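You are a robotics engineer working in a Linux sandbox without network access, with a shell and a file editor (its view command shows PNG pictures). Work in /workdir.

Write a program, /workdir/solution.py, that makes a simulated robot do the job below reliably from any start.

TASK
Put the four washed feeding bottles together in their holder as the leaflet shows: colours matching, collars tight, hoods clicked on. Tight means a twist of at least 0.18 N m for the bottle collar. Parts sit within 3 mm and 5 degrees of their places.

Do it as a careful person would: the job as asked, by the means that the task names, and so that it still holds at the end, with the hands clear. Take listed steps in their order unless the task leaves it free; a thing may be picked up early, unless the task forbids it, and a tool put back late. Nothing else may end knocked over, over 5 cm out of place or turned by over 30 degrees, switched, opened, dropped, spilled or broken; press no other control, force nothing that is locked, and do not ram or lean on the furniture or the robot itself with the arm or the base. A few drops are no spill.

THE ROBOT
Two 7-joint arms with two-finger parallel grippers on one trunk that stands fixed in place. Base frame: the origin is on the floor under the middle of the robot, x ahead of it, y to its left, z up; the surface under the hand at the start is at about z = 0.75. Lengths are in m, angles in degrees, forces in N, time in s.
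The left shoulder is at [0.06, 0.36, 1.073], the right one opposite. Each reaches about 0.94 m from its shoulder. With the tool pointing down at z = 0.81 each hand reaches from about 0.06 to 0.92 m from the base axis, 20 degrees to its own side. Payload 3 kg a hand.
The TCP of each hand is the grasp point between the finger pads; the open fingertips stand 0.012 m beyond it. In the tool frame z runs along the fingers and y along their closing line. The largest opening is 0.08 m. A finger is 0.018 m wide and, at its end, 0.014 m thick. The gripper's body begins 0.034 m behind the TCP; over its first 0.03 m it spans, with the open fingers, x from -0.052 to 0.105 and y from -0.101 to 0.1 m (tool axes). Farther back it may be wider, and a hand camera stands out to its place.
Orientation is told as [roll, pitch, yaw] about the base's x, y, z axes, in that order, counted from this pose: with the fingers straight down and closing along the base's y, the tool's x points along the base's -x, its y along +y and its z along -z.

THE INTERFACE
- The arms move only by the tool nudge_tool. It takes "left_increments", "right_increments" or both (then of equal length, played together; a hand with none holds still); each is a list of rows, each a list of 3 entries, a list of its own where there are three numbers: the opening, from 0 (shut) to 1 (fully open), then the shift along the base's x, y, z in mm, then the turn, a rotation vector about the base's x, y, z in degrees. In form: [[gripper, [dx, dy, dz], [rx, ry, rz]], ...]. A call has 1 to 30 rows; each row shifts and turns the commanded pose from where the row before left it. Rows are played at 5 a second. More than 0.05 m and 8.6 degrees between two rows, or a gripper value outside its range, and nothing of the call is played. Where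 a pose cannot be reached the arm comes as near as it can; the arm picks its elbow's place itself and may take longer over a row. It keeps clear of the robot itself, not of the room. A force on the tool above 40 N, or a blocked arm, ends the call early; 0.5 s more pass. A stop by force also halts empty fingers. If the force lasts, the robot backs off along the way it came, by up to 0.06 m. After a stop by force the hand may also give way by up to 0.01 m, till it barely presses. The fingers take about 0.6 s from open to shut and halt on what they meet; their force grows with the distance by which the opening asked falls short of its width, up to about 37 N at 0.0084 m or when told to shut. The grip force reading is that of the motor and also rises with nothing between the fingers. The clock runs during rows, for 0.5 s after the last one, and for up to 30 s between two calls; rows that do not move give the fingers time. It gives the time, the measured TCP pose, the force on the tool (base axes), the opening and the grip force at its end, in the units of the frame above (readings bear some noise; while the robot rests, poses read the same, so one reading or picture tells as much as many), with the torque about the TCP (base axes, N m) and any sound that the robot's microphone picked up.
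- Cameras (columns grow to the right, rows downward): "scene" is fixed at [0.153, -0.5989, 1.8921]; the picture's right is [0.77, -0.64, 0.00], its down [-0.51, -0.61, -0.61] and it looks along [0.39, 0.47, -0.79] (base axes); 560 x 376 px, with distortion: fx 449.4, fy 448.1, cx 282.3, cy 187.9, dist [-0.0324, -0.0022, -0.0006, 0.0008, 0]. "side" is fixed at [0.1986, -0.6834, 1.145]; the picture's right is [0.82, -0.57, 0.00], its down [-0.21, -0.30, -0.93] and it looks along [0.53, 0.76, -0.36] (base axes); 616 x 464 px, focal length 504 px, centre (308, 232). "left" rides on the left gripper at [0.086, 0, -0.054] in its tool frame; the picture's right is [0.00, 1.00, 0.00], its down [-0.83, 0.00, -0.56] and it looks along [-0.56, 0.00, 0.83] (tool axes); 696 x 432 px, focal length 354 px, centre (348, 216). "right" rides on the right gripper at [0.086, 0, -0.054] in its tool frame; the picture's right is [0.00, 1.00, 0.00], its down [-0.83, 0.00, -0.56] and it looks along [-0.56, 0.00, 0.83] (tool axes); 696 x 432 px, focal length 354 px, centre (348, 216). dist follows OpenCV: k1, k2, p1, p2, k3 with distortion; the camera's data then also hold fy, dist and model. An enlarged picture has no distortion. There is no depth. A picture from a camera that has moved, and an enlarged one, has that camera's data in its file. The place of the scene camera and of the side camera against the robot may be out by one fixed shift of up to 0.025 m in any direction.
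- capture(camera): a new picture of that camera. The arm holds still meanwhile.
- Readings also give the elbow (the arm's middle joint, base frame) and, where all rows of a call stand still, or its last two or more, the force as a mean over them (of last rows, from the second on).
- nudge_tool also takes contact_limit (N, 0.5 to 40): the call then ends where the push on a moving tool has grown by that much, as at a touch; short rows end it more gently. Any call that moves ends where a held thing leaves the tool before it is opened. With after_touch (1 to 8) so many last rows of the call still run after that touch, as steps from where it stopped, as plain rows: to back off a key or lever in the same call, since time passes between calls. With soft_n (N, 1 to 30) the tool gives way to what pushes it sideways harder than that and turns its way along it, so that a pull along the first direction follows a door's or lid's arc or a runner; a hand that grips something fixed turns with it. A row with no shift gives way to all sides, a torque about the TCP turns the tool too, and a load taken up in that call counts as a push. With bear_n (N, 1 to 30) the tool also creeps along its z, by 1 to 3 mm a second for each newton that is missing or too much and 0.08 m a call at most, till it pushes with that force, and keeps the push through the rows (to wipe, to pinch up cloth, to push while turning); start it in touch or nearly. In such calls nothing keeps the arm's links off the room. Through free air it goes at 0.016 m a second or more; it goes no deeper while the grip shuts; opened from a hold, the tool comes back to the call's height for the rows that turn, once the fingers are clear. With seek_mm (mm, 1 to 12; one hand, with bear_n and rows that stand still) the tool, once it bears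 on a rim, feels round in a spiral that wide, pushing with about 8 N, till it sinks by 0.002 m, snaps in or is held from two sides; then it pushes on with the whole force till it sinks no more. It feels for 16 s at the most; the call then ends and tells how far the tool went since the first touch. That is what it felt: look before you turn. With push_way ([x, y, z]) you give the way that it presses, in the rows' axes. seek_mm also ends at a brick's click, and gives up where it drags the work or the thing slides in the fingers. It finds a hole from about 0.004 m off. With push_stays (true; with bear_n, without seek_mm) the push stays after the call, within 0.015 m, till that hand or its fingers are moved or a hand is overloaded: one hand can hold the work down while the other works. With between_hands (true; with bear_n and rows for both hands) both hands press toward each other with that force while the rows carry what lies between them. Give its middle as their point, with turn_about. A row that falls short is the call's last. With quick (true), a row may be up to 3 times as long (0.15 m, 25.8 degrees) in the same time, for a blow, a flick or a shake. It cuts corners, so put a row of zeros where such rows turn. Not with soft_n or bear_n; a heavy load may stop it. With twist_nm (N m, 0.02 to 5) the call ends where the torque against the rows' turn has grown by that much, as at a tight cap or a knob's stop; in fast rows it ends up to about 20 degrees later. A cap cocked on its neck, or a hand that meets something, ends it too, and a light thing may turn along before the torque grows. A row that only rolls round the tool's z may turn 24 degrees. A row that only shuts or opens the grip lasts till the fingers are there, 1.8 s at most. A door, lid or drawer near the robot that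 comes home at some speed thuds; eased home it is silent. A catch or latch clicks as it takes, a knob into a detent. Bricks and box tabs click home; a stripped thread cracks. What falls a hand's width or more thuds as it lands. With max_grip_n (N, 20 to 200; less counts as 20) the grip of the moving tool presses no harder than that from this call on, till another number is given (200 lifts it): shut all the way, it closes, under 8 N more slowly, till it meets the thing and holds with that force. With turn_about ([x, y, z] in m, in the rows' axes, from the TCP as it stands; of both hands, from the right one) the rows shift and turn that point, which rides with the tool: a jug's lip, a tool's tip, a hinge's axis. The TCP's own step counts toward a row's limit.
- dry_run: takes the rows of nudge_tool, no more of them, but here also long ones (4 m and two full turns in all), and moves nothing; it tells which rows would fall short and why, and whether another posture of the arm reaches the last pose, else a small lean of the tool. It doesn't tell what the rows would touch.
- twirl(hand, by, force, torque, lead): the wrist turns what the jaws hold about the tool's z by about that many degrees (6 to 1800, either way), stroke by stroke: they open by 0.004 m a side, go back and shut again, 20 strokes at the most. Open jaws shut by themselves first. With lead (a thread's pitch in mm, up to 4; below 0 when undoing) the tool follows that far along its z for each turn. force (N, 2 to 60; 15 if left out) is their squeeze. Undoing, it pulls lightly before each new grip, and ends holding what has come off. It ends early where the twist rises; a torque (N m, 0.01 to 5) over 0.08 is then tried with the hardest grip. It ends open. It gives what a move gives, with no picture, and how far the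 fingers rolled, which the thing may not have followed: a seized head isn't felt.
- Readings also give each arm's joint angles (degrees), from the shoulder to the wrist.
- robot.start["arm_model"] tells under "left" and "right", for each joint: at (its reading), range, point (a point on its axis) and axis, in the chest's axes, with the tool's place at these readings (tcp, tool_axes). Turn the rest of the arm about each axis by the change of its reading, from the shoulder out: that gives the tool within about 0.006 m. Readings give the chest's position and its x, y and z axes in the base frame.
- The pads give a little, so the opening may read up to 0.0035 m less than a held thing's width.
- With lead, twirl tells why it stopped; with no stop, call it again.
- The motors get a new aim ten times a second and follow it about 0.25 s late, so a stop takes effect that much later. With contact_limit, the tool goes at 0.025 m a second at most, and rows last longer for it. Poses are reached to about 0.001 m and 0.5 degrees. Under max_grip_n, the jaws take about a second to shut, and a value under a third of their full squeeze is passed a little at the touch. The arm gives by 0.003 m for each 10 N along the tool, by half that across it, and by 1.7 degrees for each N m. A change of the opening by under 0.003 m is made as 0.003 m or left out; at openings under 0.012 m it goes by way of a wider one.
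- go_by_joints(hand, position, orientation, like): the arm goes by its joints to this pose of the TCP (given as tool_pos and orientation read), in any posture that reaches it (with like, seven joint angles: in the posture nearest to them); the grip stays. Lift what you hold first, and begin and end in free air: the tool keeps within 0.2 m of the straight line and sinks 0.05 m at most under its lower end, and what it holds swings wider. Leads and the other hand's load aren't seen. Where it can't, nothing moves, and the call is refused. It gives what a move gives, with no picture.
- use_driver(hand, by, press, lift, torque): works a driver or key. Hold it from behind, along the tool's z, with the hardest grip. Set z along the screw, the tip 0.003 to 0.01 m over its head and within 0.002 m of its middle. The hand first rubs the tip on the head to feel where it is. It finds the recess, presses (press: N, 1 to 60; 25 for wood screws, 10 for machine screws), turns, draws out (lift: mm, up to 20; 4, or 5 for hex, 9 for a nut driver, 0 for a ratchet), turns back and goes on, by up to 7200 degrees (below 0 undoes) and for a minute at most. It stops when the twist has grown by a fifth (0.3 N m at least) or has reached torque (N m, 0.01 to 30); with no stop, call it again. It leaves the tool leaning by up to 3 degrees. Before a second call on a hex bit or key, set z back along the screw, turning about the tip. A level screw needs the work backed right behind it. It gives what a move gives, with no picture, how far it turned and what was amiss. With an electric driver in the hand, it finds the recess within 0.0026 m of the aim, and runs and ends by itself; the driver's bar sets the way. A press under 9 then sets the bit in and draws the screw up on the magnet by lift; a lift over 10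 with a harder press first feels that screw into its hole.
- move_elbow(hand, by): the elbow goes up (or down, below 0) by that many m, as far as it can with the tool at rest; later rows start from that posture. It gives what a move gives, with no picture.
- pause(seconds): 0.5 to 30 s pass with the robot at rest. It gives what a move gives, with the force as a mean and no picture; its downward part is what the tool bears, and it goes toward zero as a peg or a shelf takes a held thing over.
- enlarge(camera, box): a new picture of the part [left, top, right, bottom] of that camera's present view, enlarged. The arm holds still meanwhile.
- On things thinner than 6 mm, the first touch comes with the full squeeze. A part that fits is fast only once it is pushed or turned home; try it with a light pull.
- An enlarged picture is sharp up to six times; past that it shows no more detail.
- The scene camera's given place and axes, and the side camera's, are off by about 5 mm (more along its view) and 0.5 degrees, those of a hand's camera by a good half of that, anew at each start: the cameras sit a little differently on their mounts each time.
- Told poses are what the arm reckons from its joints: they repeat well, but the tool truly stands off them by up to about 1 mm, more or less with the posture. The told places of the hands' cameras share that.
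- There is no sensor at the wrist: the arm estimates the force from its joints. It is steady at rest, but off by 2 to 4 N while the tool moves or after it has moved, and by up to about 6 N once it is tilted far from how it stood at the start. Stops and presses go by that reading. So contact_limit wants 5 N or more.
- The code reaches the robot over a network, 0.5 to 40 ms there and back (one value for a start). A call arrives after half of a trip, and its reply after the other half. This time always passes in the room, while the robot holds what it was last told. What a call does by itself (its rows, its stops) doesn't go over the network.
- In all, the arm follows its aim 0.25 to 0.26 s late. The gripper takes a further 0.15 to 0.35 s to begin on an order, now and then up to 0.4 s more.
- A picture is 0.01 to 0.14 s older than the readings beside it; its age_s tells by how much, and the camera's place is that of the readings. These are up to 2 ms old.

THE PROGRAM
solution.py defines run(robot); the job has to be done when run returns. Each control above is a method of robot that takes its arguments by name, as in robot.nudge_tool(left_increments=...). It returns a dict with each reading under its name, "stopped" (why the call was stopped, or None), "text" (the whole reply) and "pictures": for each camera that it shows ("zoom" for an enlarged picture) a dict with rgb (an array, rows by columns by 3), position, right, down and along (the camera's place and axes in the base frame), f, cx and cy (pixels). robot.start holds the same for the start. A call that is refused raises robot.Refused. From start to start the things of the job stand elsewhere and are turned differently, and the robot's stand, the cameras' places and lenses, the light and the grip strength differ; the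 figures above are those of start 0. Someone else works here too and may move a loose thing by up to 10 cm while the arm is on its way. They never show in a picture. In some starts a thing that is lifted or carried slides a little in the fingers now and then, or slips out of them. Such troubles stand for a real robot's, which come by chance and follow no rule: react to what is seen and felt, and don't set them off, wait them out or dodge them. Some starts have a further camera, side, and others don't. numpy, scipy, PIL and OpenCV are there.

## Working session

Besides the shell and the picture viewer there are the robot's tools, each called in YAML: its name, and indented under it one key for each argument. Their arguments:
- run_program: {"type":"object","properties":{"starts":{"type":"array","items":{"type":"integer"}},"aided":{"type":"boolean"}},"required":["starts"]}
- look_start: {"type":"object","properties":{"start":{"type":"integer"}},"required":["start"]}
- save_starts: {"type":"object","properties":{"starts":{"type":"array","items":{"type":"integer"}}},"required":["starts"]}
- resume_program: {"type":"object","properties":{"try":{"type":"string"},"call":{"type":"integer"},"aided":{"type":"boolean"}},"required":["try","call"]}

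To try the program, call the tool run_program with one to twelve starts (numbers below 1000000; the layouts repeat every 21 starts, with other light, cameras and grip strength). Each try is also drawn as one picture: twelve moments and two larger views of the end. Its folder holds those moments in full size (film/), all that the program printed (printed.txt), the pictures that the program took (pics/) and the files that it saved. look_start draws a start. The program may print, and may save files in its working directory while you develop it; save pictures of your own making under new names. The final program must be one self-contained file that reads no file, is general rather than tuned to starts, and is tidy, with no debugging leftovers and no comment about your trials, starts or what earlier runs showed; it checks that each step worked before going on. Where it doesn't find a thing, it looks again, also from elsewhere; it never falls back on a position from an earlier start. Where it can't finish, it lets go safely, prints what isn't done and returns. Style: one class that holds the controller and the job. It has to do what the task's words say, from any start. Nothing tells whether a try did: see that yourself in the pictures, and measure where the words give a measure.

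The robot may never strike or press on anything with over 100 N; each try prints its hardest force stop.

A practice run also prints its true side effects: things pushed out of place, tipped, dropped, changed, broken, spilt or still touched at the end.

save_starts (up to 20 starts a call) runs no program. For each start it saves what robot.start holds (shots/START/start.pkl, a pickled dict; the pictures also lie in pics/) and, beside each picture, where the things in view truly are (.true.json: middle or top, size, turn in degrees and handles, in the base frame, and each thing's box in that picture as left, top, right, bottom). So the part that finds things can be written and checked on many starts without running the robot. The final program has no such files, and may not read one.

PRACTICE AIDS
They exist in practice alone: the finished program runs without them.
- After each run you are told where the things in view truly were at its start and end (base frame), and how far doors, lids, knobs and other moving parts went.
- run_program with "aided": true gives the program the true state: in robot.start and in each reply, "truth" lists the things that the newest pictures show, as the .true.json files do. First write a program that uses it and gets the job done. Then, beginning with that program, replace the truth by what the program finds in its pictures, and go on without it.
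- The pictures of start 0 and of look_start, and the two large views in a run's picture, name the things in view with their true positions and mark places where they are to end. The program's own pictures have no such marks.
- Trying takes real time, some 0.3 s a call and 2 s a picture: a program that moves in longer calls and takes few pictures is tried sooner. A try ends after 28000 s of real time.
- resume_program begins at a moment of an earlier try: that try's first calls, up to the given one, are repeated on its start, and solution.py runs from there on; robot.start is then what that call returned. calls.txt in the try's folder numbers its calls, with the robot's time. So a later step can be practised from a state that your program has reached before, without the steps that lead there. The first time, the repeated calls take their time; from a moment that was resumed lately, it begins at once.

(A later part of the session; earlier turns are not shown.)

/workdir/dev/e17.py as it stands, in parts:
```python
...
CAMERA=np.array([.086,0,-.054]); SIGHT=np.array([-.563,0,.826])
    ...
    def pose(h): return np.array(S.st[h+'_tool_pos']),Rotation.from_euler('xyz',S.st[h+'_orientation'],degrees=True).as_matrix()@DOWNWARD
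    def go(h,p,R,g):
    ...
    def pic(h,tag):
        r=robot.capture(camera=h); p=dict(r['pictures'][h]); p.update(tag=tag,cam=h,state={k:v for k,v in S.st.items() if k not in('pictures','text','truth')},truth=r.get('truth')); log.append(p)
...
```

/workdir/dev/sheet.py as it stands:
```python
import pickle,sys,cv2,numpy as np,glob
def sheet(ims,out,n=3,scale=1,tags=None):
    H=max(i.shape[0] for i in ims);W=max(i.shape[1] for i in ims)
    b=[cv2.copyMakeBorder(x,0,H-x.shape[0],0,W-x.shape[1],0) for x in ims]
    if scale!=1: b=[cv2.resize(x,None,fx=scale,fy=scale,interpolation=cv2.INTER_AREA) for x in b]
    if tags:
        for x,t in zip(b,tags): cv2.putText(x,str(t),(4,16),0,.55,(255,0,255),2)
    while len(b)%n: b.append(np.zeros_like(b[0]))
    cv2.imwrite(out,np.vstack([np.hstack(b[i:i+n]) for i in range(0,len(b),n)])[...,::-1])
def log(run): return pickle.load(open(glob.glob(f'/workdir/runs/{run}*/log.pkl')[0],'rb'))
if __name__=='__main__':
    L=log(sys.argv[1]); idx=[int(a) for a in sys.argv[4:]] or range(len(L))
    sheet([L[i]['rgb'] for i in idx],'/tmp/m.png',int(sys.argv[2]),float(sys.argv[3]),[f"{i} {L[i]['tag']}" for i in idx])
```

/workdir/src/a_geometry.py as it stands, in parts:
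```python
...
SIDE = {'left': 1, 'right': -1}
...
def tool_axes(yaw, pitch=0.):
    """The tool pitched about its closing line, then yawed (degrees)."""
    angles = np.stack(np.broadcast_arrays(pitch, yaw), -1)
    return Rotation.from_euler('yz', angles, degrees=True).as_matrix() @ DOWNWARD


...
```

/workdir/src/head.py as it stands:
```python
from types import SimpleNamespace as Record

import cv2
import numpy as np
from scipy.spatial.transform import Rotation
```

View /tmp/m.png

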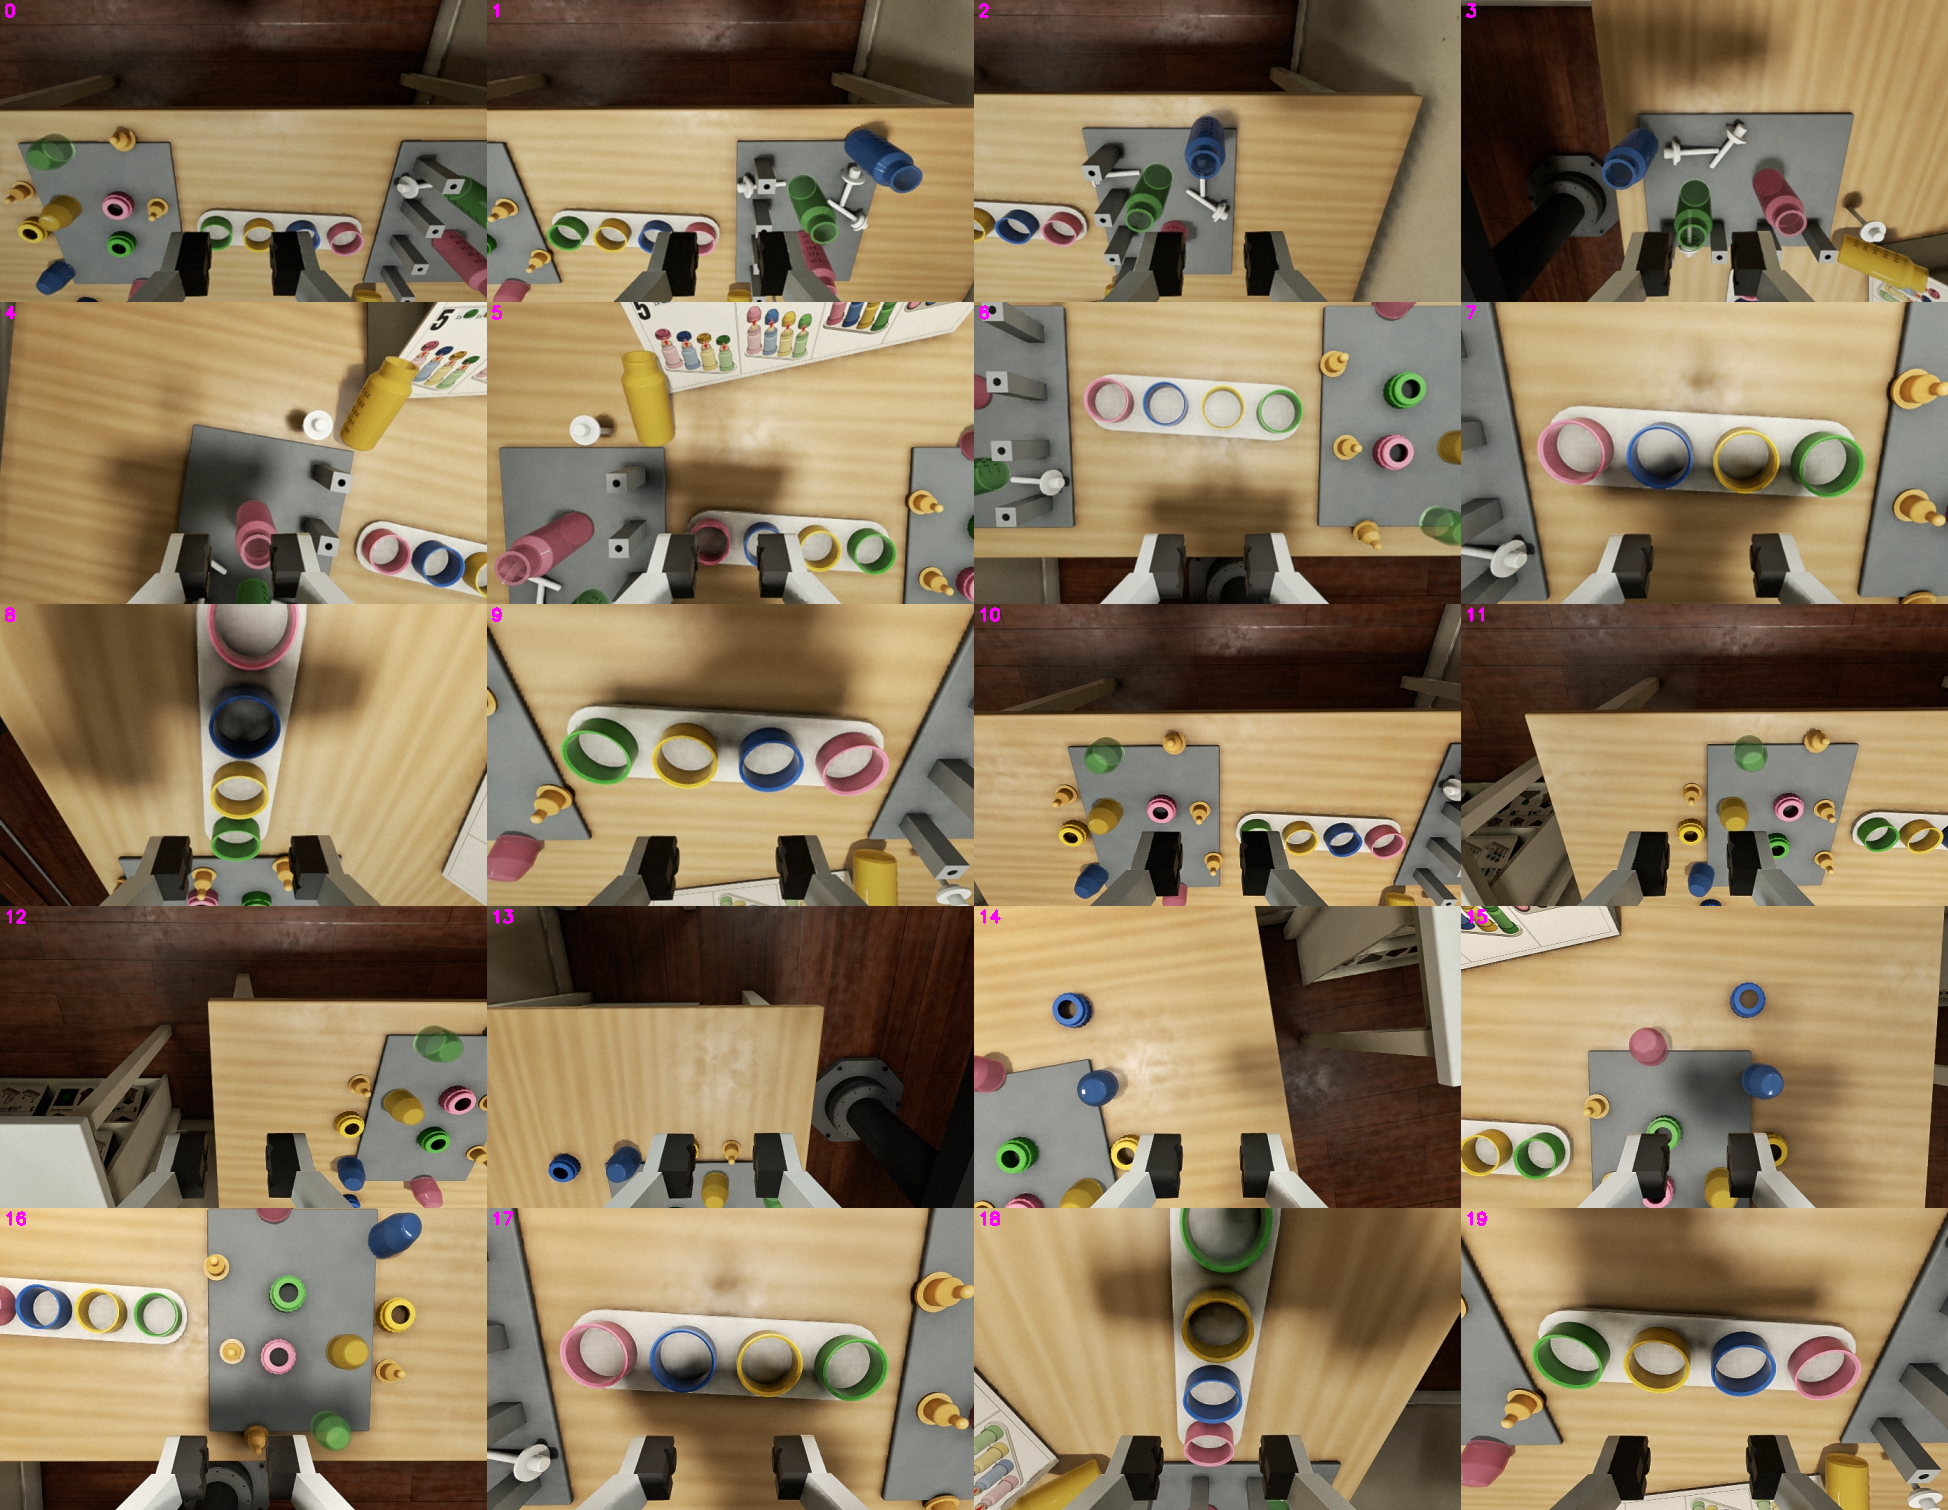

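```bash
cd /workdir; python3 - <<'E'
s=open('dev/e17.py').read()
i=s.index("    hold=[t")
s=s[:i]+'''    park=lambda h: go(h,[.33,.45*SIDE[h],1.08],tool_axes(0),1)
    for h in SIDE:
        p,R=pose(h); go(h,[p[0],p[1],max(p[2],1.06)],R,1)
    park('right')
    R=tool_axes(0,12); go('left',np.array([.54,.05,1.12])-R@CAMERA,R,1); pic('left','first')
    c=np.array([t for l in log for t in l['truth'] if 'holder' in t['name']][0]['centre'])
    for h in SIDE:
        s=SIDE[h]
        for x,y,yaw,pitch in[(.56,.16,0,22),(.56,.40,0,22),(.70,.28,90,22),(.86,.40,180,30),(.84,.14,180,30)]:
            R=tool_axes(-s*yaw,pitch); go(h,np.array([x,c[1]+s*y,1.12])-R@CAMERA,R,1); pic(h,'survey')
        T=[t for l in log for t in l['truth']]
        for nm,yaw in((('tube',180),('feeding',90),('holder',0)) if s>0 else (('hood',180),('collar',90),('teat',0))):
            t=min([t for t in T if nm in t['name']],key=lambda t:t['centre'][0]); q=np.array(t['centre']); R=tool_axes(-s*yaw,20 if nm=='hood' else 0)
            p=q-R[:,2]*(.92-q[2] if s>0 else .085)
            if np.linalg.norm(p[:2]-[.06,.36*s])>(.85 if nm=='hood' else .79): continue
            go(h,[p[0],p[1],1.0],R,1); go(h,p,R,.75); pic(h,'close '+nm); go(h,[p[0],p[1],1.0],R,1)
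        park(h)
    pickle.dump(log,open('log.pkl','wb'))
'''
open('dev/e18.py','w').write(s)
E
cat src/head.py src/a_geometry.py dev/e18.py > solution.py
```

```text
(no output)
```

run_program:
  starts: [105,106,107,108,109,110,111,112,113,114,120,125]
  aided: true

```text
start 105: the program ran to its end; ended at 77 s after 51 calls; force stops 0; side effects: none; picture: runs/025_start105/film.png
truly, at the start (base frame, m): bottle holder middle [0.67, 0.134, 0.767], turned -91.0 degrees; feeding bottle middle [0.649, 0.405, 0.814], turned -91.0 degrees; vent tube middle [0.478, 0.367, 0.77], turned -18.0 degrees; rubber teat middle [0.533, -0.115, 0.777], turned -67.0 degrees; feeding bottle middle [0.641, 0.533, 0.814], turned 18.0 degrees; vent tube middle [0.469, 0.466, 0.77], turned -167.0 degrees; rubber teat middle [0.466, -0.079, 0.774], turned -61.0 degrees; feeding bottle middle [0.763, 0.415, 0.814], turned 48.0 degrees; vent tube middle [0.515, 0.43, 0.77], turned -56.0 degrees; rubber teat middle [0.675, -0.088, 0.777], turned -90.0 degrees; feeding bottle middle [0.567, 0.516, 0.814], turned -90.0 degrees; vent tube middle [0.73, 0.535, 0.77], turned 35.0 degrees; rubber teat middle [0.835, -0.154, 0.769], turned -93.0 degrees; bottle collar middle [0.605, -0.134, 0.768], turned 13.0 degrees; bottle hood middle [0.741, -0.071, 0.781], turned 103.0 degrees; bottle collar middle [0.943, -0.267, 0.76], turned -126.0 degrees
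truly, at the end (base frame, m): bottle holder middle [0.67, 0.134, 0.767], turned -91.0 degrees; feeding bottle middle [0.649, 0.405, 0.814], turned -91.0 degrees; vent tube middle [0.478, 0.367, 0.77], turned -18.0 degrees; rubber teat middle [0.533, -0.115, 0.777], turned -67.0 degrees; feeding bottle middle [0.641, 0.533, 0.814], turned 18.0 degrees; vent tube middle [0.469, 0.466, 0.77], turned -167.0 degrees; rubber teat middle [0.466, -0.079, 0.774], turned -61.0 degrees; feeding bottle middle [0.763, 0.415, 0.814], turned 48.0 degrees; vent tube middle [0.515, 0.43, 0.77], turned -56.0 degrees; rubber teat middle [0.675, -0.088, 0.777], turned -90.0 degrees; feeding bottle middle [0.567, 0.516, 0.814], turned -90.0 degrees; vent tube middle [0.73, 0.535, 0.77], turned 35.0 degrees; rubber teat middle [0.835, -0.154, 0.769], turned -93.0 degrees; bottle collar middle [0.605, -0.134, 0.768], turned 13.0 degrees; bottle hood middle [0.741, -0.071, 0.781], turned 103.0 degrees; bottle collar middle [0.943, -0.267, 0.76], turned -126.0 degrees

start 106: the program ran to its end; ended at 76 s after 51 calls; force stops 0; side effects: none; picture: runs/025_start106/film.png
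truly, at the start (base frame, m): bottle holder middle [0.624, 0.031, 0.767], turned -91.0 degrees; feeding bottle middle [0.615, 0.337, 0.814], turned -94.0 degrees; vent tube middle [0.527, 0.425, 0.77], turned 97.0 degrees; rubber teat middle [0.451, -0.195, 0.777], turned -87.0 degrees; feeding bottle middle [0.415, 0.285, 0.814], turned 26.0 degrees; vent tube middle [0.531, 0.286, 0.77], turned -84.0 degrees; rubber teat middle [0.559, -0.357, 0.777], turned -171.0 degrees; feeding bottle middle [0.706, 0.403, 0.814], turned -31.0 degrees; vent tube middle [0.634, 0.444, 0.767], turned 12.0 degrees; rubber teat middle [0.64, -0.311, 0.777], turned 9.0 degrees; feeding bottle middle [0.447, 0.438, 0.814], turned 172.0 degrees; vent tube middle [0.781, 0.322, 0.791], turned -53.0 degrees; rubber teat middle [0.703, -0.326, 0.777], turned 70.0 degrees; bottle collar middle [0.535, -0.267, 0.768], turned -87.0 degrees; bottle hood middle [0.836, -0.259, 0.773], turned 72.0 degrees; bottle collar middle [0.691, -0.226, 0.768], turned 82.0 degrees
truly, at the end (base frame, m): bottle holder middle [0.624, 0.031, 0.767], turned -91.0 degrees; feeding bottle middle [0.615, 0.337, 0.814], turned -94.0 degrees; vent tube middle [0.527, 0.425, 0.77], turned 97.0 degrees; rubber teat middle [0.451, -0.195, 0.777], turned -87.0 degrees; feeding bottle middle [0.415, 0.285, 0.814], turned 26.0 degrees; vent tube middle [0.531, 0.286, 0.77], turned -84.0 degrees; rubber teat middle [0.559, -0.357, 0.777], turned -171.0 degrees; feeding bottle middle [0.706, 0.403, 0.814], turned -31.0 degrees; vent tube middle [0.634, 0.444, 0.767], turned 12.0 degrees; rubber teat middle [0.64, -0.311, 0.777], turned 9.0 degrees; feeding bottle middle [0.447, 0.438, 0.814], turned 172.0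 degrees; vent tube middle [0.781, 0.322, 0.791], turned -53.0 degrees; rubber teat middle [0.703, -0.326, 0.777], turned 70.0 degrees; bottle collar middle [0.535, -0.267, 0.768], turned -87.0 degrees; bottle hood middle [0.836, -0.259, 0.773], turned 72.0 degrees; bottle collar middle [0.691, -0.226, 0.768], turned 82.0 degrees

start 107: the program ran to its end; ended at 77 s after 51 calls; force stops 0; side effects: none; picture: runs/025_start107/film.png
truly, at the start (base frame, m): bottle holder middle [0.702, 0.13, 0.767], turned -94.0 degrees; feeding bottle middle [0.725, 0.443, 0.814], turned -90.0 degrees; vent tube middle [0.598, 0.355, 0.77], turned -1.0 degrees; rubber teat middle [0.514, -0.123, 0.774], turned -101.0 degrees; feeding bottle middle [0.529, 0.507, 0.814], turned -103.0 degrees; vent tube middle [0.655, 0.505, 0.77], turned 150.0 degrees; rubber teat middle [0.645, -0.088, 0.777], turned -90.0 degrees; feeding bottle middle [0.905, 0.32, 0.803], turned -175.0 degrees; vent tube middle [0.604, 0.498, 0.77], turned -93.0 degrees; rubber teat middle [0.615, -0.319, 0.769], turned 61.0 degrees; feeding bottle middle [0.608, 0.424, 0.814], turned 41.0 degrees; vent tube middle [0.868, 0.392, 0.791], turned -95.0 degrees; rubber teat middle [0.763, -0.066, 0.777], turned -26.0 degrees; bottle collar middle [0.638, -0.153, 0.768], turned 160.0 degrees; bottle hood middle [0.853, -0.146, 0.78], turned 88.0 degrees; bottle collar middle [0.917, -0.285, 0.76], turned 102.0 degrees
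truly, at the end (base frame, m): bottle holder middle [0.702, 0.13, 0.767], turned -94.0 degrees; feeding bottle middle [0.725, 0.443, 0.814], turned -90.0 degrees; vent tube middle [0.598, 0.355, 0.77], turned -1.0 degrees; rubber teat middle [0.514, -0.123, 0.774], turned -101.0 degrees; feeding bottle middle [0.529, 0.507, 0.814], turned -103.0 degrees; vent tube middle [0.655, 0.505, 0.77], turned 150.0 degrees; rubber teat middle [0.645, -0.088, 0.777], turned -90.0 degrees; feeding bottle middle [0.905, 0.32, 0.803], turned -175.0 degrees; vent tube middle [0.604, 0.498, 0.77], turned -93.0 degrees; rubber teat middle [0.615, -0.319, 0.769], turned 61.0 degrees; feeding bottle middle [0.608, 0.424, 0.814], turned 41.0 degrees; vent tube middle [0.868, 0.392, 0.791], turned -95.0 degrees; rubber teat middle [0.763, -0.066, 0.777], turned -26.0 degrees; bottle collar middle [0.638, -0.153, 0.768], turned 160.0 degrees; bottle hood middle [0.853, -0.146, 0.78], turned 88.0 degrees; bottle collar middle [0.917, -0.285, 0.76], turned 102.0 degrees

start 108: the program ran to its end; ended at 75 s after 51 calls; force stops 0; side effects: none; picture: runs/025_start108/film.png
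truly, at the start (base frame, m): bottle holder middle [0.657, 0.031, 0.767], turned -91.0 degrees; feeding bottle middle [0.631, 0.446, 0.814], turned 156.0 degrees; vent tube middle [0.399, 0.464, 0.765], turned 56.0 degrees; rubber teat middle [0.433, -0.226, 0.777], turned -8.0 degrees; feeding bottle middle [0.436, 0.324, 0.814], turned -155.0 degrees; vent tube middle [0.541, 0.456, 0.77], turned 51.0 degrees; rubber teat middle [0.491, -0.211, 0.777], turned 11.0 degrees; feeding bottle middle [0.709, 0.347, 0.814], turned 33.0 degrees; vent tube middle [0.623, 0.383, 0.77], turned 13.0 degrees; rubber teat middle [0.648, -0.194, 0.777], turned -48.0 degrees; feeding bottle middle [0.53, 0.374, 0.814], turned -83.0 degrees; vent tube middle [0.792, 0.355, 0.791], turned 31.0 degrees; rubber teat middle [0.734, -0.163, 0.777], turned 73.0 degrees; bottle collar middle [0.556, -0.271, 0.768], turned 171.0 degrees; bottle hood middle [0.761, -0.351, 0.779], turned -55.0 degrees; bottle collar middle [0.753, -0.266, 0.766], turned -71.0 degrees
truly, at the end (base frame, m): bottle holder middle [0.657, 0.031, 0.767], turned -91.0 degrees; feeding bottle middle [0.631, 0.446, 0.814], turned 156.0 degrees; vent tube middle [0.399, 0.464, 0.765], turned 56.0 degrees; rubber teat middle [0.433, -0.226, 0.777], turned -8.0 degrees; feeding bottle middle [0.436, 0.324, 0.814], turned -155.0 degrees; vent tube middle [0.541, 0.456, 0.77], turned 51.0 degrees; rubber teat middle [0.491, -0.211, 0.777], turned 11.0 degrees; feeding bottle middle [0.709, 0.347, 0.814], turned 33.0 degrees; vent tube middle [0.623, 0.383, 0.77], turned 13.0 degrees; rubber teat middle [0.648, -0.194, 0.777], turned -48.0 degrees; feeding bottle middle [0.53, 0.374, 0.814], turned -83.0 degrees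; vent tube middle [0.792, 0.355, 0.791], turned 31.0 degrees; rubber teat middle [0.734, -0.163, 0.777], turned 73.0 degrees; bottle collar middle [0.556, -0.271, 0.768], turned 171.0 degrees; bottle hood middle [0.761, -0.351, 0.779], turned -55.0 degrees; bottle collar middle [0.753, -0.266, 0.766], turned -71.0 degrees

start 109: the program ran to its end; ended at 75 s after 51 calls; force stops 0; side effects: none; picture: runs/025_start109/film.png
truly, at the start (base frame, m): bottle holder middle [0.529, 0.026, 0.767], turned -73.0 degrees; feeding bottle middle [0.4, 0.441, 0.814], turned -36.0 degrees; vent tube middle [0.578, 0.336, 0.77], turned -15.0 degrees; rubber teat middle [0.415, -0.188, 0.777], turned -90.0 degrees; feeding bottle middle [0.386, 0.297, 0.814], turned 123.0 degrees; vent tube middle [0.468, 0.4, 0.77], turned 52.0 degrees; rubber teat middle [0.384, -0.424, 0.769], turned 19.0 degrees; feeding bottle middle [0.661, 0.392, 0.814], turned -11.0 degrees; vent tube middle [0.476, 0.3, 0.77], turned 114.0 degrees; rubber teat middle [0.584, -0.417, 0.769], turned -94.0 degrees; feeding bottle middle [0.571, 0.412, 0.814], turned -63.0 degrees; vent tube middle [0.632, 0.204, 0.765], turned -163.0 degrees; rubber teat middle [0.818, -0.352, 0.769], turned -16.0 degrees; bottle collar middle [0.495, -0.265, 0.768], turned -90.0 degrees; bottle hood middle [0.655, -0.348, 0.781], turned -90.0 degrees; bottle collar middle [0.663, -0.197, 0.768], turned -158.0 degrees
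truly, at the end (base frame, m): bottle holder middle [0.529, 0.026, 0.767], turned -73.0 degrees; feeding bottle middle [0.4, 0.441, 0.814], turned -36.0 degrees; vent tube middle [0.578, 0.336, 0.77], turned -15.0 degrees; rubber teat middle [0.415, -0.188, 0.777], turned -90.0 degrees; feeding bottle middle [0.386, 0.297, 0.814], turned 123.0 degrees; vent tube middle [0.468, 0.4, 0.77], turned 52.0 degrees; rubber teat middle [0.384, -0.424, 0.769], turned 19.0 degrees; feeding bottle middle [0.661, 0.392, 0.814], turned -11.0 degrees; vent tube middle [0.476, 0.3, 0.77], turned 114.0 degrees; rubber teat middle [0.584, -0.417, 0.769], turned -94.0 degrees; feeding bottle middle [0.571, 0.412, 0.814], turned -63.0 degrees; vent tube middle [0.632, 0.204, 0.765], turned -163.0 degrees; rubber teat middle [0.818, -0.352, 0.769], turned -16.0 degrees; bottle collar middle [0.495, -0.265, 0.768], turned -90.0 degrees; bottle hood middle [0.655, -0.348, 0.781], turned -90.0 degrees; bottle collar middle [0.663, -0.197, 0.768], turned -158.0 degrees

start 110: the program ran to its end; ended at 75 s after 51 calls; force stops 0; side effects: none; picture: runs/025_start110/film.png
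truly, at the start (base frame, m): bottle holder middle [0.613, 0.084, 0.767], turned -95.0 degrees; feeding bottle middle [0.48, 0.493, 0.814], turned 56.0 degrees; vent tube middle [0.405, 0.437, 0.77], turned -49.0 degrees; rubber teat middle [0.465, -0.131, 0.777], turned -31.0 degrees; feeding bottle middle [0.401, 0.362, 0.814], turned 95.0 degrees; vent tube middle [0.578, 0.391, 0.77], turned 104.0 degrees; rubber teat middle [0.505, -0.322, 0.777], turned -91.0 degrees; feeding bottle middle [0.662, 0.422, 0.814], turned 75.0 degrees; vent tube middle [0.608, 0.314, 0.77], turned -7.0 degrees; rubber teat middle [0.575, -0.138, 0.777], turned -90.0 degrees; feeding bottle middle [0.506, 0.345, 0.814], turned -30.0 degrees; vent tube middle [0.712, 0.321, 0.767], turned -121.0 degrees; rubber teat middle [0.808, -0.293, 0.769], turned -11.0 degrees; bottle collar middle [0.495, -0.215, 0.768], turned -90.0 degrees; bottle hood middle [0.814, -0.21, 0.773], turned -72.0 degrees; bottle collar middle [0.655, -0.215, 0.768], turned -90.0 degrees
truly, at the end (base frame, m): bottle holder middle [0.613, 0.084, 0.767], turned -95.0 degrees; feeding bottle middle [0.48, 0.493, 0.814], turned 56.0 degrees; vent tube middle [0.405, 0.437, 0.77], turned -49.0 degrees; rubber teat middle [0.465, -0.131, 0.777], turned -31.0 degrees; feeding bottle middle [0.401, 0.362, 0.814], turned 95.0 degrees; vent tube middle [0.578, 0.391, 0.77], turned 104.0 degrees; rubber teat middle [0.505, -0.322, 0.777], turned -91.0 degrees; feeding bottle middle [0.662, 0.422, 0.814], turned 75.0 degrees; vent tube middle [0.608, 0.314, 0.77], turned -7.0 degrees; rubber teat middle [0.575, -0.138, 0.777], turned -90.0 degrees; feeding bottle middle [0.506, 0.345, 0.814], turned -30.0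 degrees; vent tube middle [0.712, 0.321, 0.767], turned -121.0 degrees; rubber teat middle [0.808, -0.293, 0.769], turned -11.0 degrees; bottle collar middle [0.495, -0.215, 0.768], turned -90.0 degrees; bottle hood middle [0.814, -0.21, 0.773], turned -72.0 degrees; bottle collar middle [0.655, -0.215, 0.768], turned -90.0 degrees

start 111: the program ran to its end; ended at 75 s after 51 calls; force stops 0; side effects: none; picture: runs/025_start111/film.png
truly, at the start (base frame, m): bottle holder middle [0.582, -0.021, 0.767], turned -70.0 degrees; feeding bottle middle [0.526, 0.368, 0.814], turned 54.0 degrees; vent tube middle [0.451, 0.218, 0.77], turned -136.0 degrees; rubber teat middle [0.415, -0.238, 0.777], turned -90.0 degrees; feeding bottle middle [0.421, 0.321, 0.814], turned -93.0 degrees; vent tube middle [0.55, 0.257, 0.77], turned 97.0 degrees; rubber teat middle [0.534, -0.474, 0.769], turned 115.0 degrees; feeding bottle middle [0.684, 0.382, 0.814], turned -40.0 degrees; vent tube middle [0.544, 0.181, 0.768], turned 179.0 degrees; rubber teat middle [0.415, -0.397, 0.777], turned -85.0 degrees; feeding bottle middle [0.495, 0.293, 0.814], turned -90.0 degrees; vent tube middle [0.706, 0.258, 0.791], turned -64.0 degrees; rubber teat middle [0.687, -0.244, 0.777], turned -1.0 degrees; bottle collar middle [0.676, -0.463, 0.764], turned -93.0 degrees; bottle hood middle [0.655, -0.398, 0.781], turned -90.0 degrees; bottle collar middle [0.709, -0.323, 0.765], turned 24.0 degrees
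truly, at the end (base frame, m): bottle holder middle [0.582, -0.021, 0.767], turned -70.0 degrees; feeding bottle middle [0.526, 0.368, 0.814], turned 54.0 degrees; vent tube middle [0.451, 0.218, 0.77], turned -136.0 degrees; rubber teat middle [0.415, -0.238, 0.777], turned -90.0 degrees; feeding bottle middle [0.421, 0.321, 0.814], turned -93.0 degrees; vent tube middle [0.55, 0.257, 0.77], turned 97.0 degrees; rubber teat middle [0.534, -0.474, 0.769], turned 115.0 degrees; feeding bottle middle [0.684, 0.382, 0.814], turned -40.0 degrees; vent tube middle [0.544, 0.181, 0.768], turned 179.0 degrees; rubber teat middle [0.415, -0.397, 0.777], turned -85.0 degrees; feeding bottle middle [0.495, 0.293, 0.814], turned -90.0 degrees; vent tube middle [0.706, 0.258, 0.791], turned -64.0 degrees; rubber teat middle [0.687, -0.244, 0.777], turned -1.0 degrees; bottle collar middle [0.676, -0.463, 0.764], turned -93.0 degrees; bottle hood middle [0.655, -0.398, 0.781], turned -90.0 degrees; bottle collar middle [0.709, -0.323, 0.765], turned 24.0 degrees

start 112: the program ran to its end; ended at 76 s after 51 calls; force stops 0; side effects: none; picture: runs/025_start112/film.png
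truly, at the start (base frame, m): bottle holder middle [0.626, 0.023, 0.767], turned -81.0 degrees; feeding bottle middle [0.675, 0.343, 0.814], turned -90.0 degrees; vent tube middle [0.468, 0.286, 0.791], turned 1.0 degrees; rubber teat middle [0.533, -0.2, 0.777], turned 83.0 degrees; feeding bottle middle [0.564, 0.365, 0.814], turned -90.0 degrees; vent tube middle [0.557, 0.257, 0.77], turned 33.0 degrees; rubber teat middle [0.477, -0.191, 0.777], turned -105.0 degrees; feeding bottle middle [0.718, 0.422, 0.814], turned 21.0 degrees; vent tube middle [0.485, 0.415, 0.77], turned 3.0 degrees; rubber teat middle [0.675, -0.188, 0.777], turned -90.0 degrees; feeding bottle middle [0.621, 0.439, 0.814], turned -38.0 degrees; vent tube middle [0.805, 0.219, 0.791], turned 174.0 degrees; rubber teat middle [0.886, -0.226, 0.769], turned 173.0 degrees; bottle collar middle [0.595, -0.265, 0.768], turned -90.0 degrees; bottle hood middle [0.918, -0.359, 0.773], turned 76.0 degrees; bottle collar middle [0.778, -0.267, 0.768], turned -90.0 degrees
truly, at the end (base frame, m): bottle holder middle [0.626, 0.023, 0.767], turned -81.0 degrees; feeding bottle middle [0.675, 0.343, 0.814], turned -90.0 degrees; vent tube middle [0.468, 0.286, 0.791], turned 1.0 degrees; rubber teat middle [0.533, -0.2, 0.777], turned 83.0 degrees; feeding bottle middle [0.564, 0.365, 0.814], turned -90.0 degrees; vent tube middle [0.557, 0.257, 0.77], turned 33.0 degrees; rubber teat middle [0.477, -0.191, 0.777], turned -105.0 degrees; feeding bottle middle [0.718, 0.422, 0.814], turned 21.0 degrees; vent tube middle [0.485, 0.415, 0.77], turned 3.0 degrees; rubber teat middle [0.675, -0.188, 0.777], turned -90.0 degrees; feeding bottle middle [0.621, 0.439, 0.814], turned -38.0 degrees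; vent tube middle [0.805, 0.219, 0.791], turned 174.0 degrees; rubber teat middle [0.886, -0.226, 0.769], turned 173.0 degrees; bottle collar middle [0.595, -0.265, 0.768], turned -90.0 degrees; bottle hood middle [0.918, -0.359, 0.773], turned 76.0 degrees; bottle collar middle [0.778, -0.267, 0.768], turned -90.0 degrees

start 113: the program ran to its end; ended at 74 s after 51 calls; force stops 0; side effects: none; picture: runs/025_start113/film.png
truly, at the start (base frame, m): bottle holder middle [0.615, -0.022, 0.767], turned -92.0 degrees; feeding bottle middle [0.618, 0.378, 0.814], turned 132.0 degrees; vent tube middle [0.442, 0.221, 0.765], turned -98.0 degrees; rubber teat middle [0.487, -0.474, 0.769], turned 161.0 degrees; feeding bottle middle [0.447, 0.343, 0.814], turned 106.0 degrees; vent tube middle [0.556, 0.248, 0.77], turned -51.0 degrees; rubber teat middle [0.514, -0.239, 0.777], turned -12.0 degrees; feeding bottle middle [0.698, 0.381, 0.814], turned 91.0 degrees; vent tube middle [0.551, 0.346, 0.77], turned -41.0 degrees; rubber teat middle [0.589, -0.235, 0.777], turned 148.0 degrees; feeding bottle middle [0.614, 0.253, 0.814], turned 93.0 degrees; vent tube middle [0.782, 0.35, 0.791], turned 108.0 degrees; rubber teat middle [0.696, -0.324, 0.777], turned 106.0 degrees; bottle collar middle [0.538, -0.312, 0.768], turned -89.0 degrees; bottle hood middle [0.739, -0.401, 0.781], turned -13.0 degrees; bottle collar middle [0.814, -0.29, 0.76], turned -168.0 degrees
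truly, at the end (base frame, m): bottle holder middle [0.615, -0.022, 0.767], turned -92.0 degrees; feeding bottle middle [0.618, 0.378, 0.814], turned 132.0 degrees; vent tube middle [0.442, 0.221, 0.765], turned -98.0 degrees; rubber teat middle [0.487, -0.474, 0.769], turned 161.0 degrees; feeding bottle middle [0.447, 0.343, 0.814], turned 106.0 degrees; vent tube middle [0.556, 0.248, 0.77], turned -51.0 degrees; rubber teat middle [0.514, -0.239, 0.777], turned -12.0 degrees; feeding bottle middle [0.698, 0.381, 0.814], turned 91.0 degrees; vent tube middle [0.551, 0.346, 0.77], turned -41.0 degrees; rubber teat middle [0.589, -0.235, 0.777], turned 148.0 degrees; feeding bottle middle [0.614, 0.253, 0.814], turned 93.0 degrees; vent tube middle [0.782, 0.35, 0.791], turned 108.0 degrees; rubber teat middle [0.696, -0.324, 0.777], turned 106.0 degrees; bottle collar middle [0.538, -0.312, 0.768], turned -89.0 degrees; bottle hood middle [0.739, -0.401, 0.781], turned -13.0 degrees; bottle collar middle [0.814, -0.29, 0.76], turned -168.0 degrees

start 114: the program ran to its end; ended at 76 s after 51 calls; force stops 0; side effects: none; picture: runs/025_start114/film.png
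truly, at the start (base frame, m): bottle holder middle [0.73, -0.021, 0.767], turned -95.0 degrees; feeding bottle middle [0.655, 0.292, 0.814], turned -32.0 degrees; vent tube middle [0.749, 0.22, 0.77], turned 39.0 degrees; rubber teat middle [0.565, -0.238, 0.777], turned -90.0 degrees; feeding bottle middle [0.57, 0.283, 0.814], turned -87.0 degrees; vent tube middle [0.654, 0.197, 0.807], turned -87.0 degrees; rubber teat middle [0.645, -0.238, 0.777], turned -90.0 degrees; feeding bottle middle [0.8, 0.34, 0.814], turned 98.0 degrees; vent tube middle [0.549, 0.345, 0.77], turned -166.0 degrees; rubber teat middle [0.681, -0.472, 0.769], turned -132.0 degrees; feeding bottle middle [0.664, 0.377, 0.814], turned 140.0 degrees; vent tube middle [0.906, 0.189, 0.762], turned 77.0 degrees; rubber teat middle [0.854, -0.241, 0.775], turned 136.0 degrees; bottle collar middle [0.645, -0.315, 0.768], turned -90.0 degrees; bottle hood middle [0.828, -0.442, 0.78], turned -131.0 degrees; bottle collar middle [0.835, -0.308, 0.768], turned 1.0 degrees
truly, at the end (base frame, m): bottle holder middle [0.73, -0.021, 0.767], turned -95.0 degrees; feeding bottle middle [0.655, 0.292, 0.814], turned -32.0 degrees; vent tube middle [0.749, 0.22, 0.77], turned 39.0 degrees; rubber teat middle [0.565, -0.238, 0.777], turned -90.0 degrees; feeding bottle middle [0.57, 0.283, 0.814], turned -87.0 degrees; vent tube middle [0.654, 0.197, 0.807], turned -87.0 degrees; rubber teat middle [0.645, -0.238, 0.777], turned -90.0 degrees; feeding bottle middle [0.8, 0.34, 0.814], turned 98.0 degrees; vent tube middle [0.549, 0.345, 0.77], turned -166.0 degrees; rubber teat middle [0.681, -0.472, 0.769], turned -132.0 degrees; feeding bottle middle [0.664, 0.377, 0.814], turned 140.0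 degrees; vent tube middle [0.906, 0.189, 0.762], turned 77.0 degrees; rubber teat middle [0.854, -0.241, 0.775], turned 136.0 degrees; bottle collar middle [0.645, -0.315, 0.768], turned -90.0 degrees; bottle hood middle [0.828, -0.442, 0.78], turned -131.0 degrees; bottle collar middle [0.835, -0.308, 0.768], turned 1.0 degrees

start 120: the program ran to its end; ended at 76 s after 51 calls; force stops 0; side effects: none; picture: runs/025_start120/film.png
truly, at the start (base frame, m): bottle holder middle [0.667, 0.138, 0.767], turned -92.0 degrees; feeding bottle middle [0.499, 0.489, 0.814], turned -118.0 degrees; vent tube middle [0.473, 0.329, 0.767], turned 170.0 degrees; rubber teat middle [0.494, -0.091, 0.777], turned -87.0 degrees; feeding bottle middle [0.578, 0.55, 0.814], turned -41.0 degrees; vent tube middle [0.696, 0.551, 0.769], turned -34.0 degrees; rubber teat middle [0.575, -0.321, 0.769], turned 136.0 degrees; feeding bottle middle [0.869, 0.54, 0.775], turned -83.0 degrees; vent tube middle [0.698, 0.404, 0.77], turned 15.0 degrees; rubber teat middle [0.508, -0.236, 0.777], turned -169.0 degrees; feeding bottle middle [0.551, 0.397, 0.814], turned -122.0 degrees; vent tube middle [0.759, 0.329, 0.791], turned -60.0 degrees; rubber teat middle [0.734, -0.078, 0.777], turned -87.0 degrees; bottle collar middle [0.636, -0.173, 0.768], turned -161.0 degrees; bottle hood middle [0.875, -0.152, 0.773], turned 48.0 degrees; bottle collar middle [0.789, -0.23, 0.766], turned -162.0 degrees
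truly, at the end (base frame, m): bottle holder middle [0.667, 0.138, 0.767], turned -92.0 degrees; feeding bottle middle [0.499, 0.489, 0.814], turned -118.0 degrees; vent tube middle [0.473, 0.329, 0.767], turned 170.0 degrees; rubber teat middle [0.494, -0.091, 0.777], turned -87.0 degrees; feeding bottle middle [0.578, 0.55, 0.814], turned -41.0 degrees; vent tube middle [0.696, 0.551, 0.769], turned -34.0 degrees; rubber teat middle [0.575, -0.321, 0.769], turned 136.0 degrees; feeding bottle middle [0.869, 0.54, 0.775], turned -83.0 degrees; vent tube middle [0.698, 0.404, 0.77], turned 15.0 degrees; rubber teat middle [0.508, -0.236, 0.777], turned -169.0 degrees; feeding bottle middle [0.551, 0.397, 0.814], turned -122.0 degrees; vent tube middle [0.759, 0.329, 0.791], turned -60.0 degrees; rubber teat middle [0.734, -0.078, 0.777], turned -87.0 degrees; bottle collar middle [0.636, -0.173, 0.768], turned -161.0 degrees; bottle hood middle [0.875, -0.152, 0.773], turned 48.0 degrees; bottle collar middle [0.789, -0.23, 0.766], turned -162.0 degrees

start 125: the program ran to its end; ended at 72 s after 47 calls; force stops 0; side effects: none; picture: runs/025_start125/film.png
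truly, at the start (base frame, m): bottle holder middle [0.762, 0.121, 0.767], turned -93.0 degrees; feeding bottle middle [0.767, 0.524, 0.814], turned -170.0 degrees; vent tube middle [0.634, 0.364, 0.77], turned 2.0 degrees; rubber teat middle [0.604, -0.231, 0.777], turned 38.0 degrees; feeding bottle middle [0.606, 0.493, 0.814], turned -37.0 degrees; vent tube middle [0.564, 0.425, 0.765], turned -40.0 degrees; rubber teat middle [0.875, -0.31, 0.773], turned 86.0 degrees; feeding bottle middle [0.921, 0.415, 0.806], turned -82.0 degrees; vent tube middle [0.688, 0.554, 0.766], turned -47.0 degrees; rubber teat middle [0.564, -0.089, 0.774], turned -48.0 degrees; feeding bottle middle [0.68, 0.444, 0.814], turned -88.0 degrees; vent tube middle [0.844, 0.463, 0.77], turned -149.0 degrees; rubber teat middle [0.824, -0.086, 0.777], turned -30.0 degrees; bottle collar middle [0.689, -0.137, 0.768], turned 32.0 degrees; bottle hood middle [0.947, -0.225, 0.773], turned -106.0 degrees; bottle collar middle [0.849, -0.23, 0.768], turned -35.0 degrees
truly, at the end (base frame, m): bottle holder middle [0.762, 0.121, 0.767], turned -93.0 degrees; feeding bottle middle [0.767, 0.524, 0.814], turned -170.0 degrees; vent tube middle [0.634, 0.364, 0.77], turned 2.0 degrees; rubber teat middle [0.604, -0.231, 0.777], turned 38.0 degrees; feeding bottle middle [0.606, 0.493, 0.814], turned -37.0 degrees; vent tube middle [0.564, 0.425, 0.765], turned -40.0 degrees; rubber teat middle [0.875, -0.31, 0.773], turned 86.0 degrees; feeding bottle middle [0.921, 0.415, 0.806], turned -82.0 degrees; vent tube middle [0.688, 0.554, 0.766], turned -47.0 degrees; rubber teat middle [0.564, -0.089, 0.774], turned -48.0 degrees; feeding bottle middle [0.68, 0.444, 0.814], turned -88.0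 degrees; vent tube middle [0.844, 0.463, 0.77], turned -149.0 degrees; rubber teat middle [0.824, -0.086, 0.777], turned -30.0 degrees; bottle collar middle [0.689, -0.137, 0.768], turned 32.0 degrees; bottle hood middle [0.947, -0.225, 0.773], turned -106.0 degrees; bottle collar middle [0.849, -0.23, 0.768], turned -35.0 degrees
```

```bash
cd /workdir
cat > dev/data.py <<'E'
import pickle,glob,numpy as np,cv2,sys
sys.path.insert(0,'/workdir/dev')
from sheet import sheet
np.set_printoptions(precision=4,suppress=True,linewidth=200)
STARTS=[105,106,107,108,109,110,111,112,113,114,120,125]
def load(s,run='025'): return pickle.load(open(f'/workdir/runs/{run}_start{s}/log.pkl','rb'))
def truth(L):
    T=[]
    for l in L:
        for t in l['truth'] or []:
            if not any(u['name']==t['name'] and np.linalg.norm(np.subtract(u['centre'],t['centre']))<.01 for u in T): T.append(t)
    return T
E
python3 - <<'E'
import sys; sys.path.insert(0,'/workdir/dev')
from data import *
ims=[];tags=[]
for s in STARTS:
    L=[l for l in load(s) if l['tag']=='survey']
    ims+= [L[2]['rgb'],L[7]['rgb']]; tags+=[s,s]
sheet(ims,'/tmp/m.png',4,.68,tags)
E
```

```text
(no output)
```

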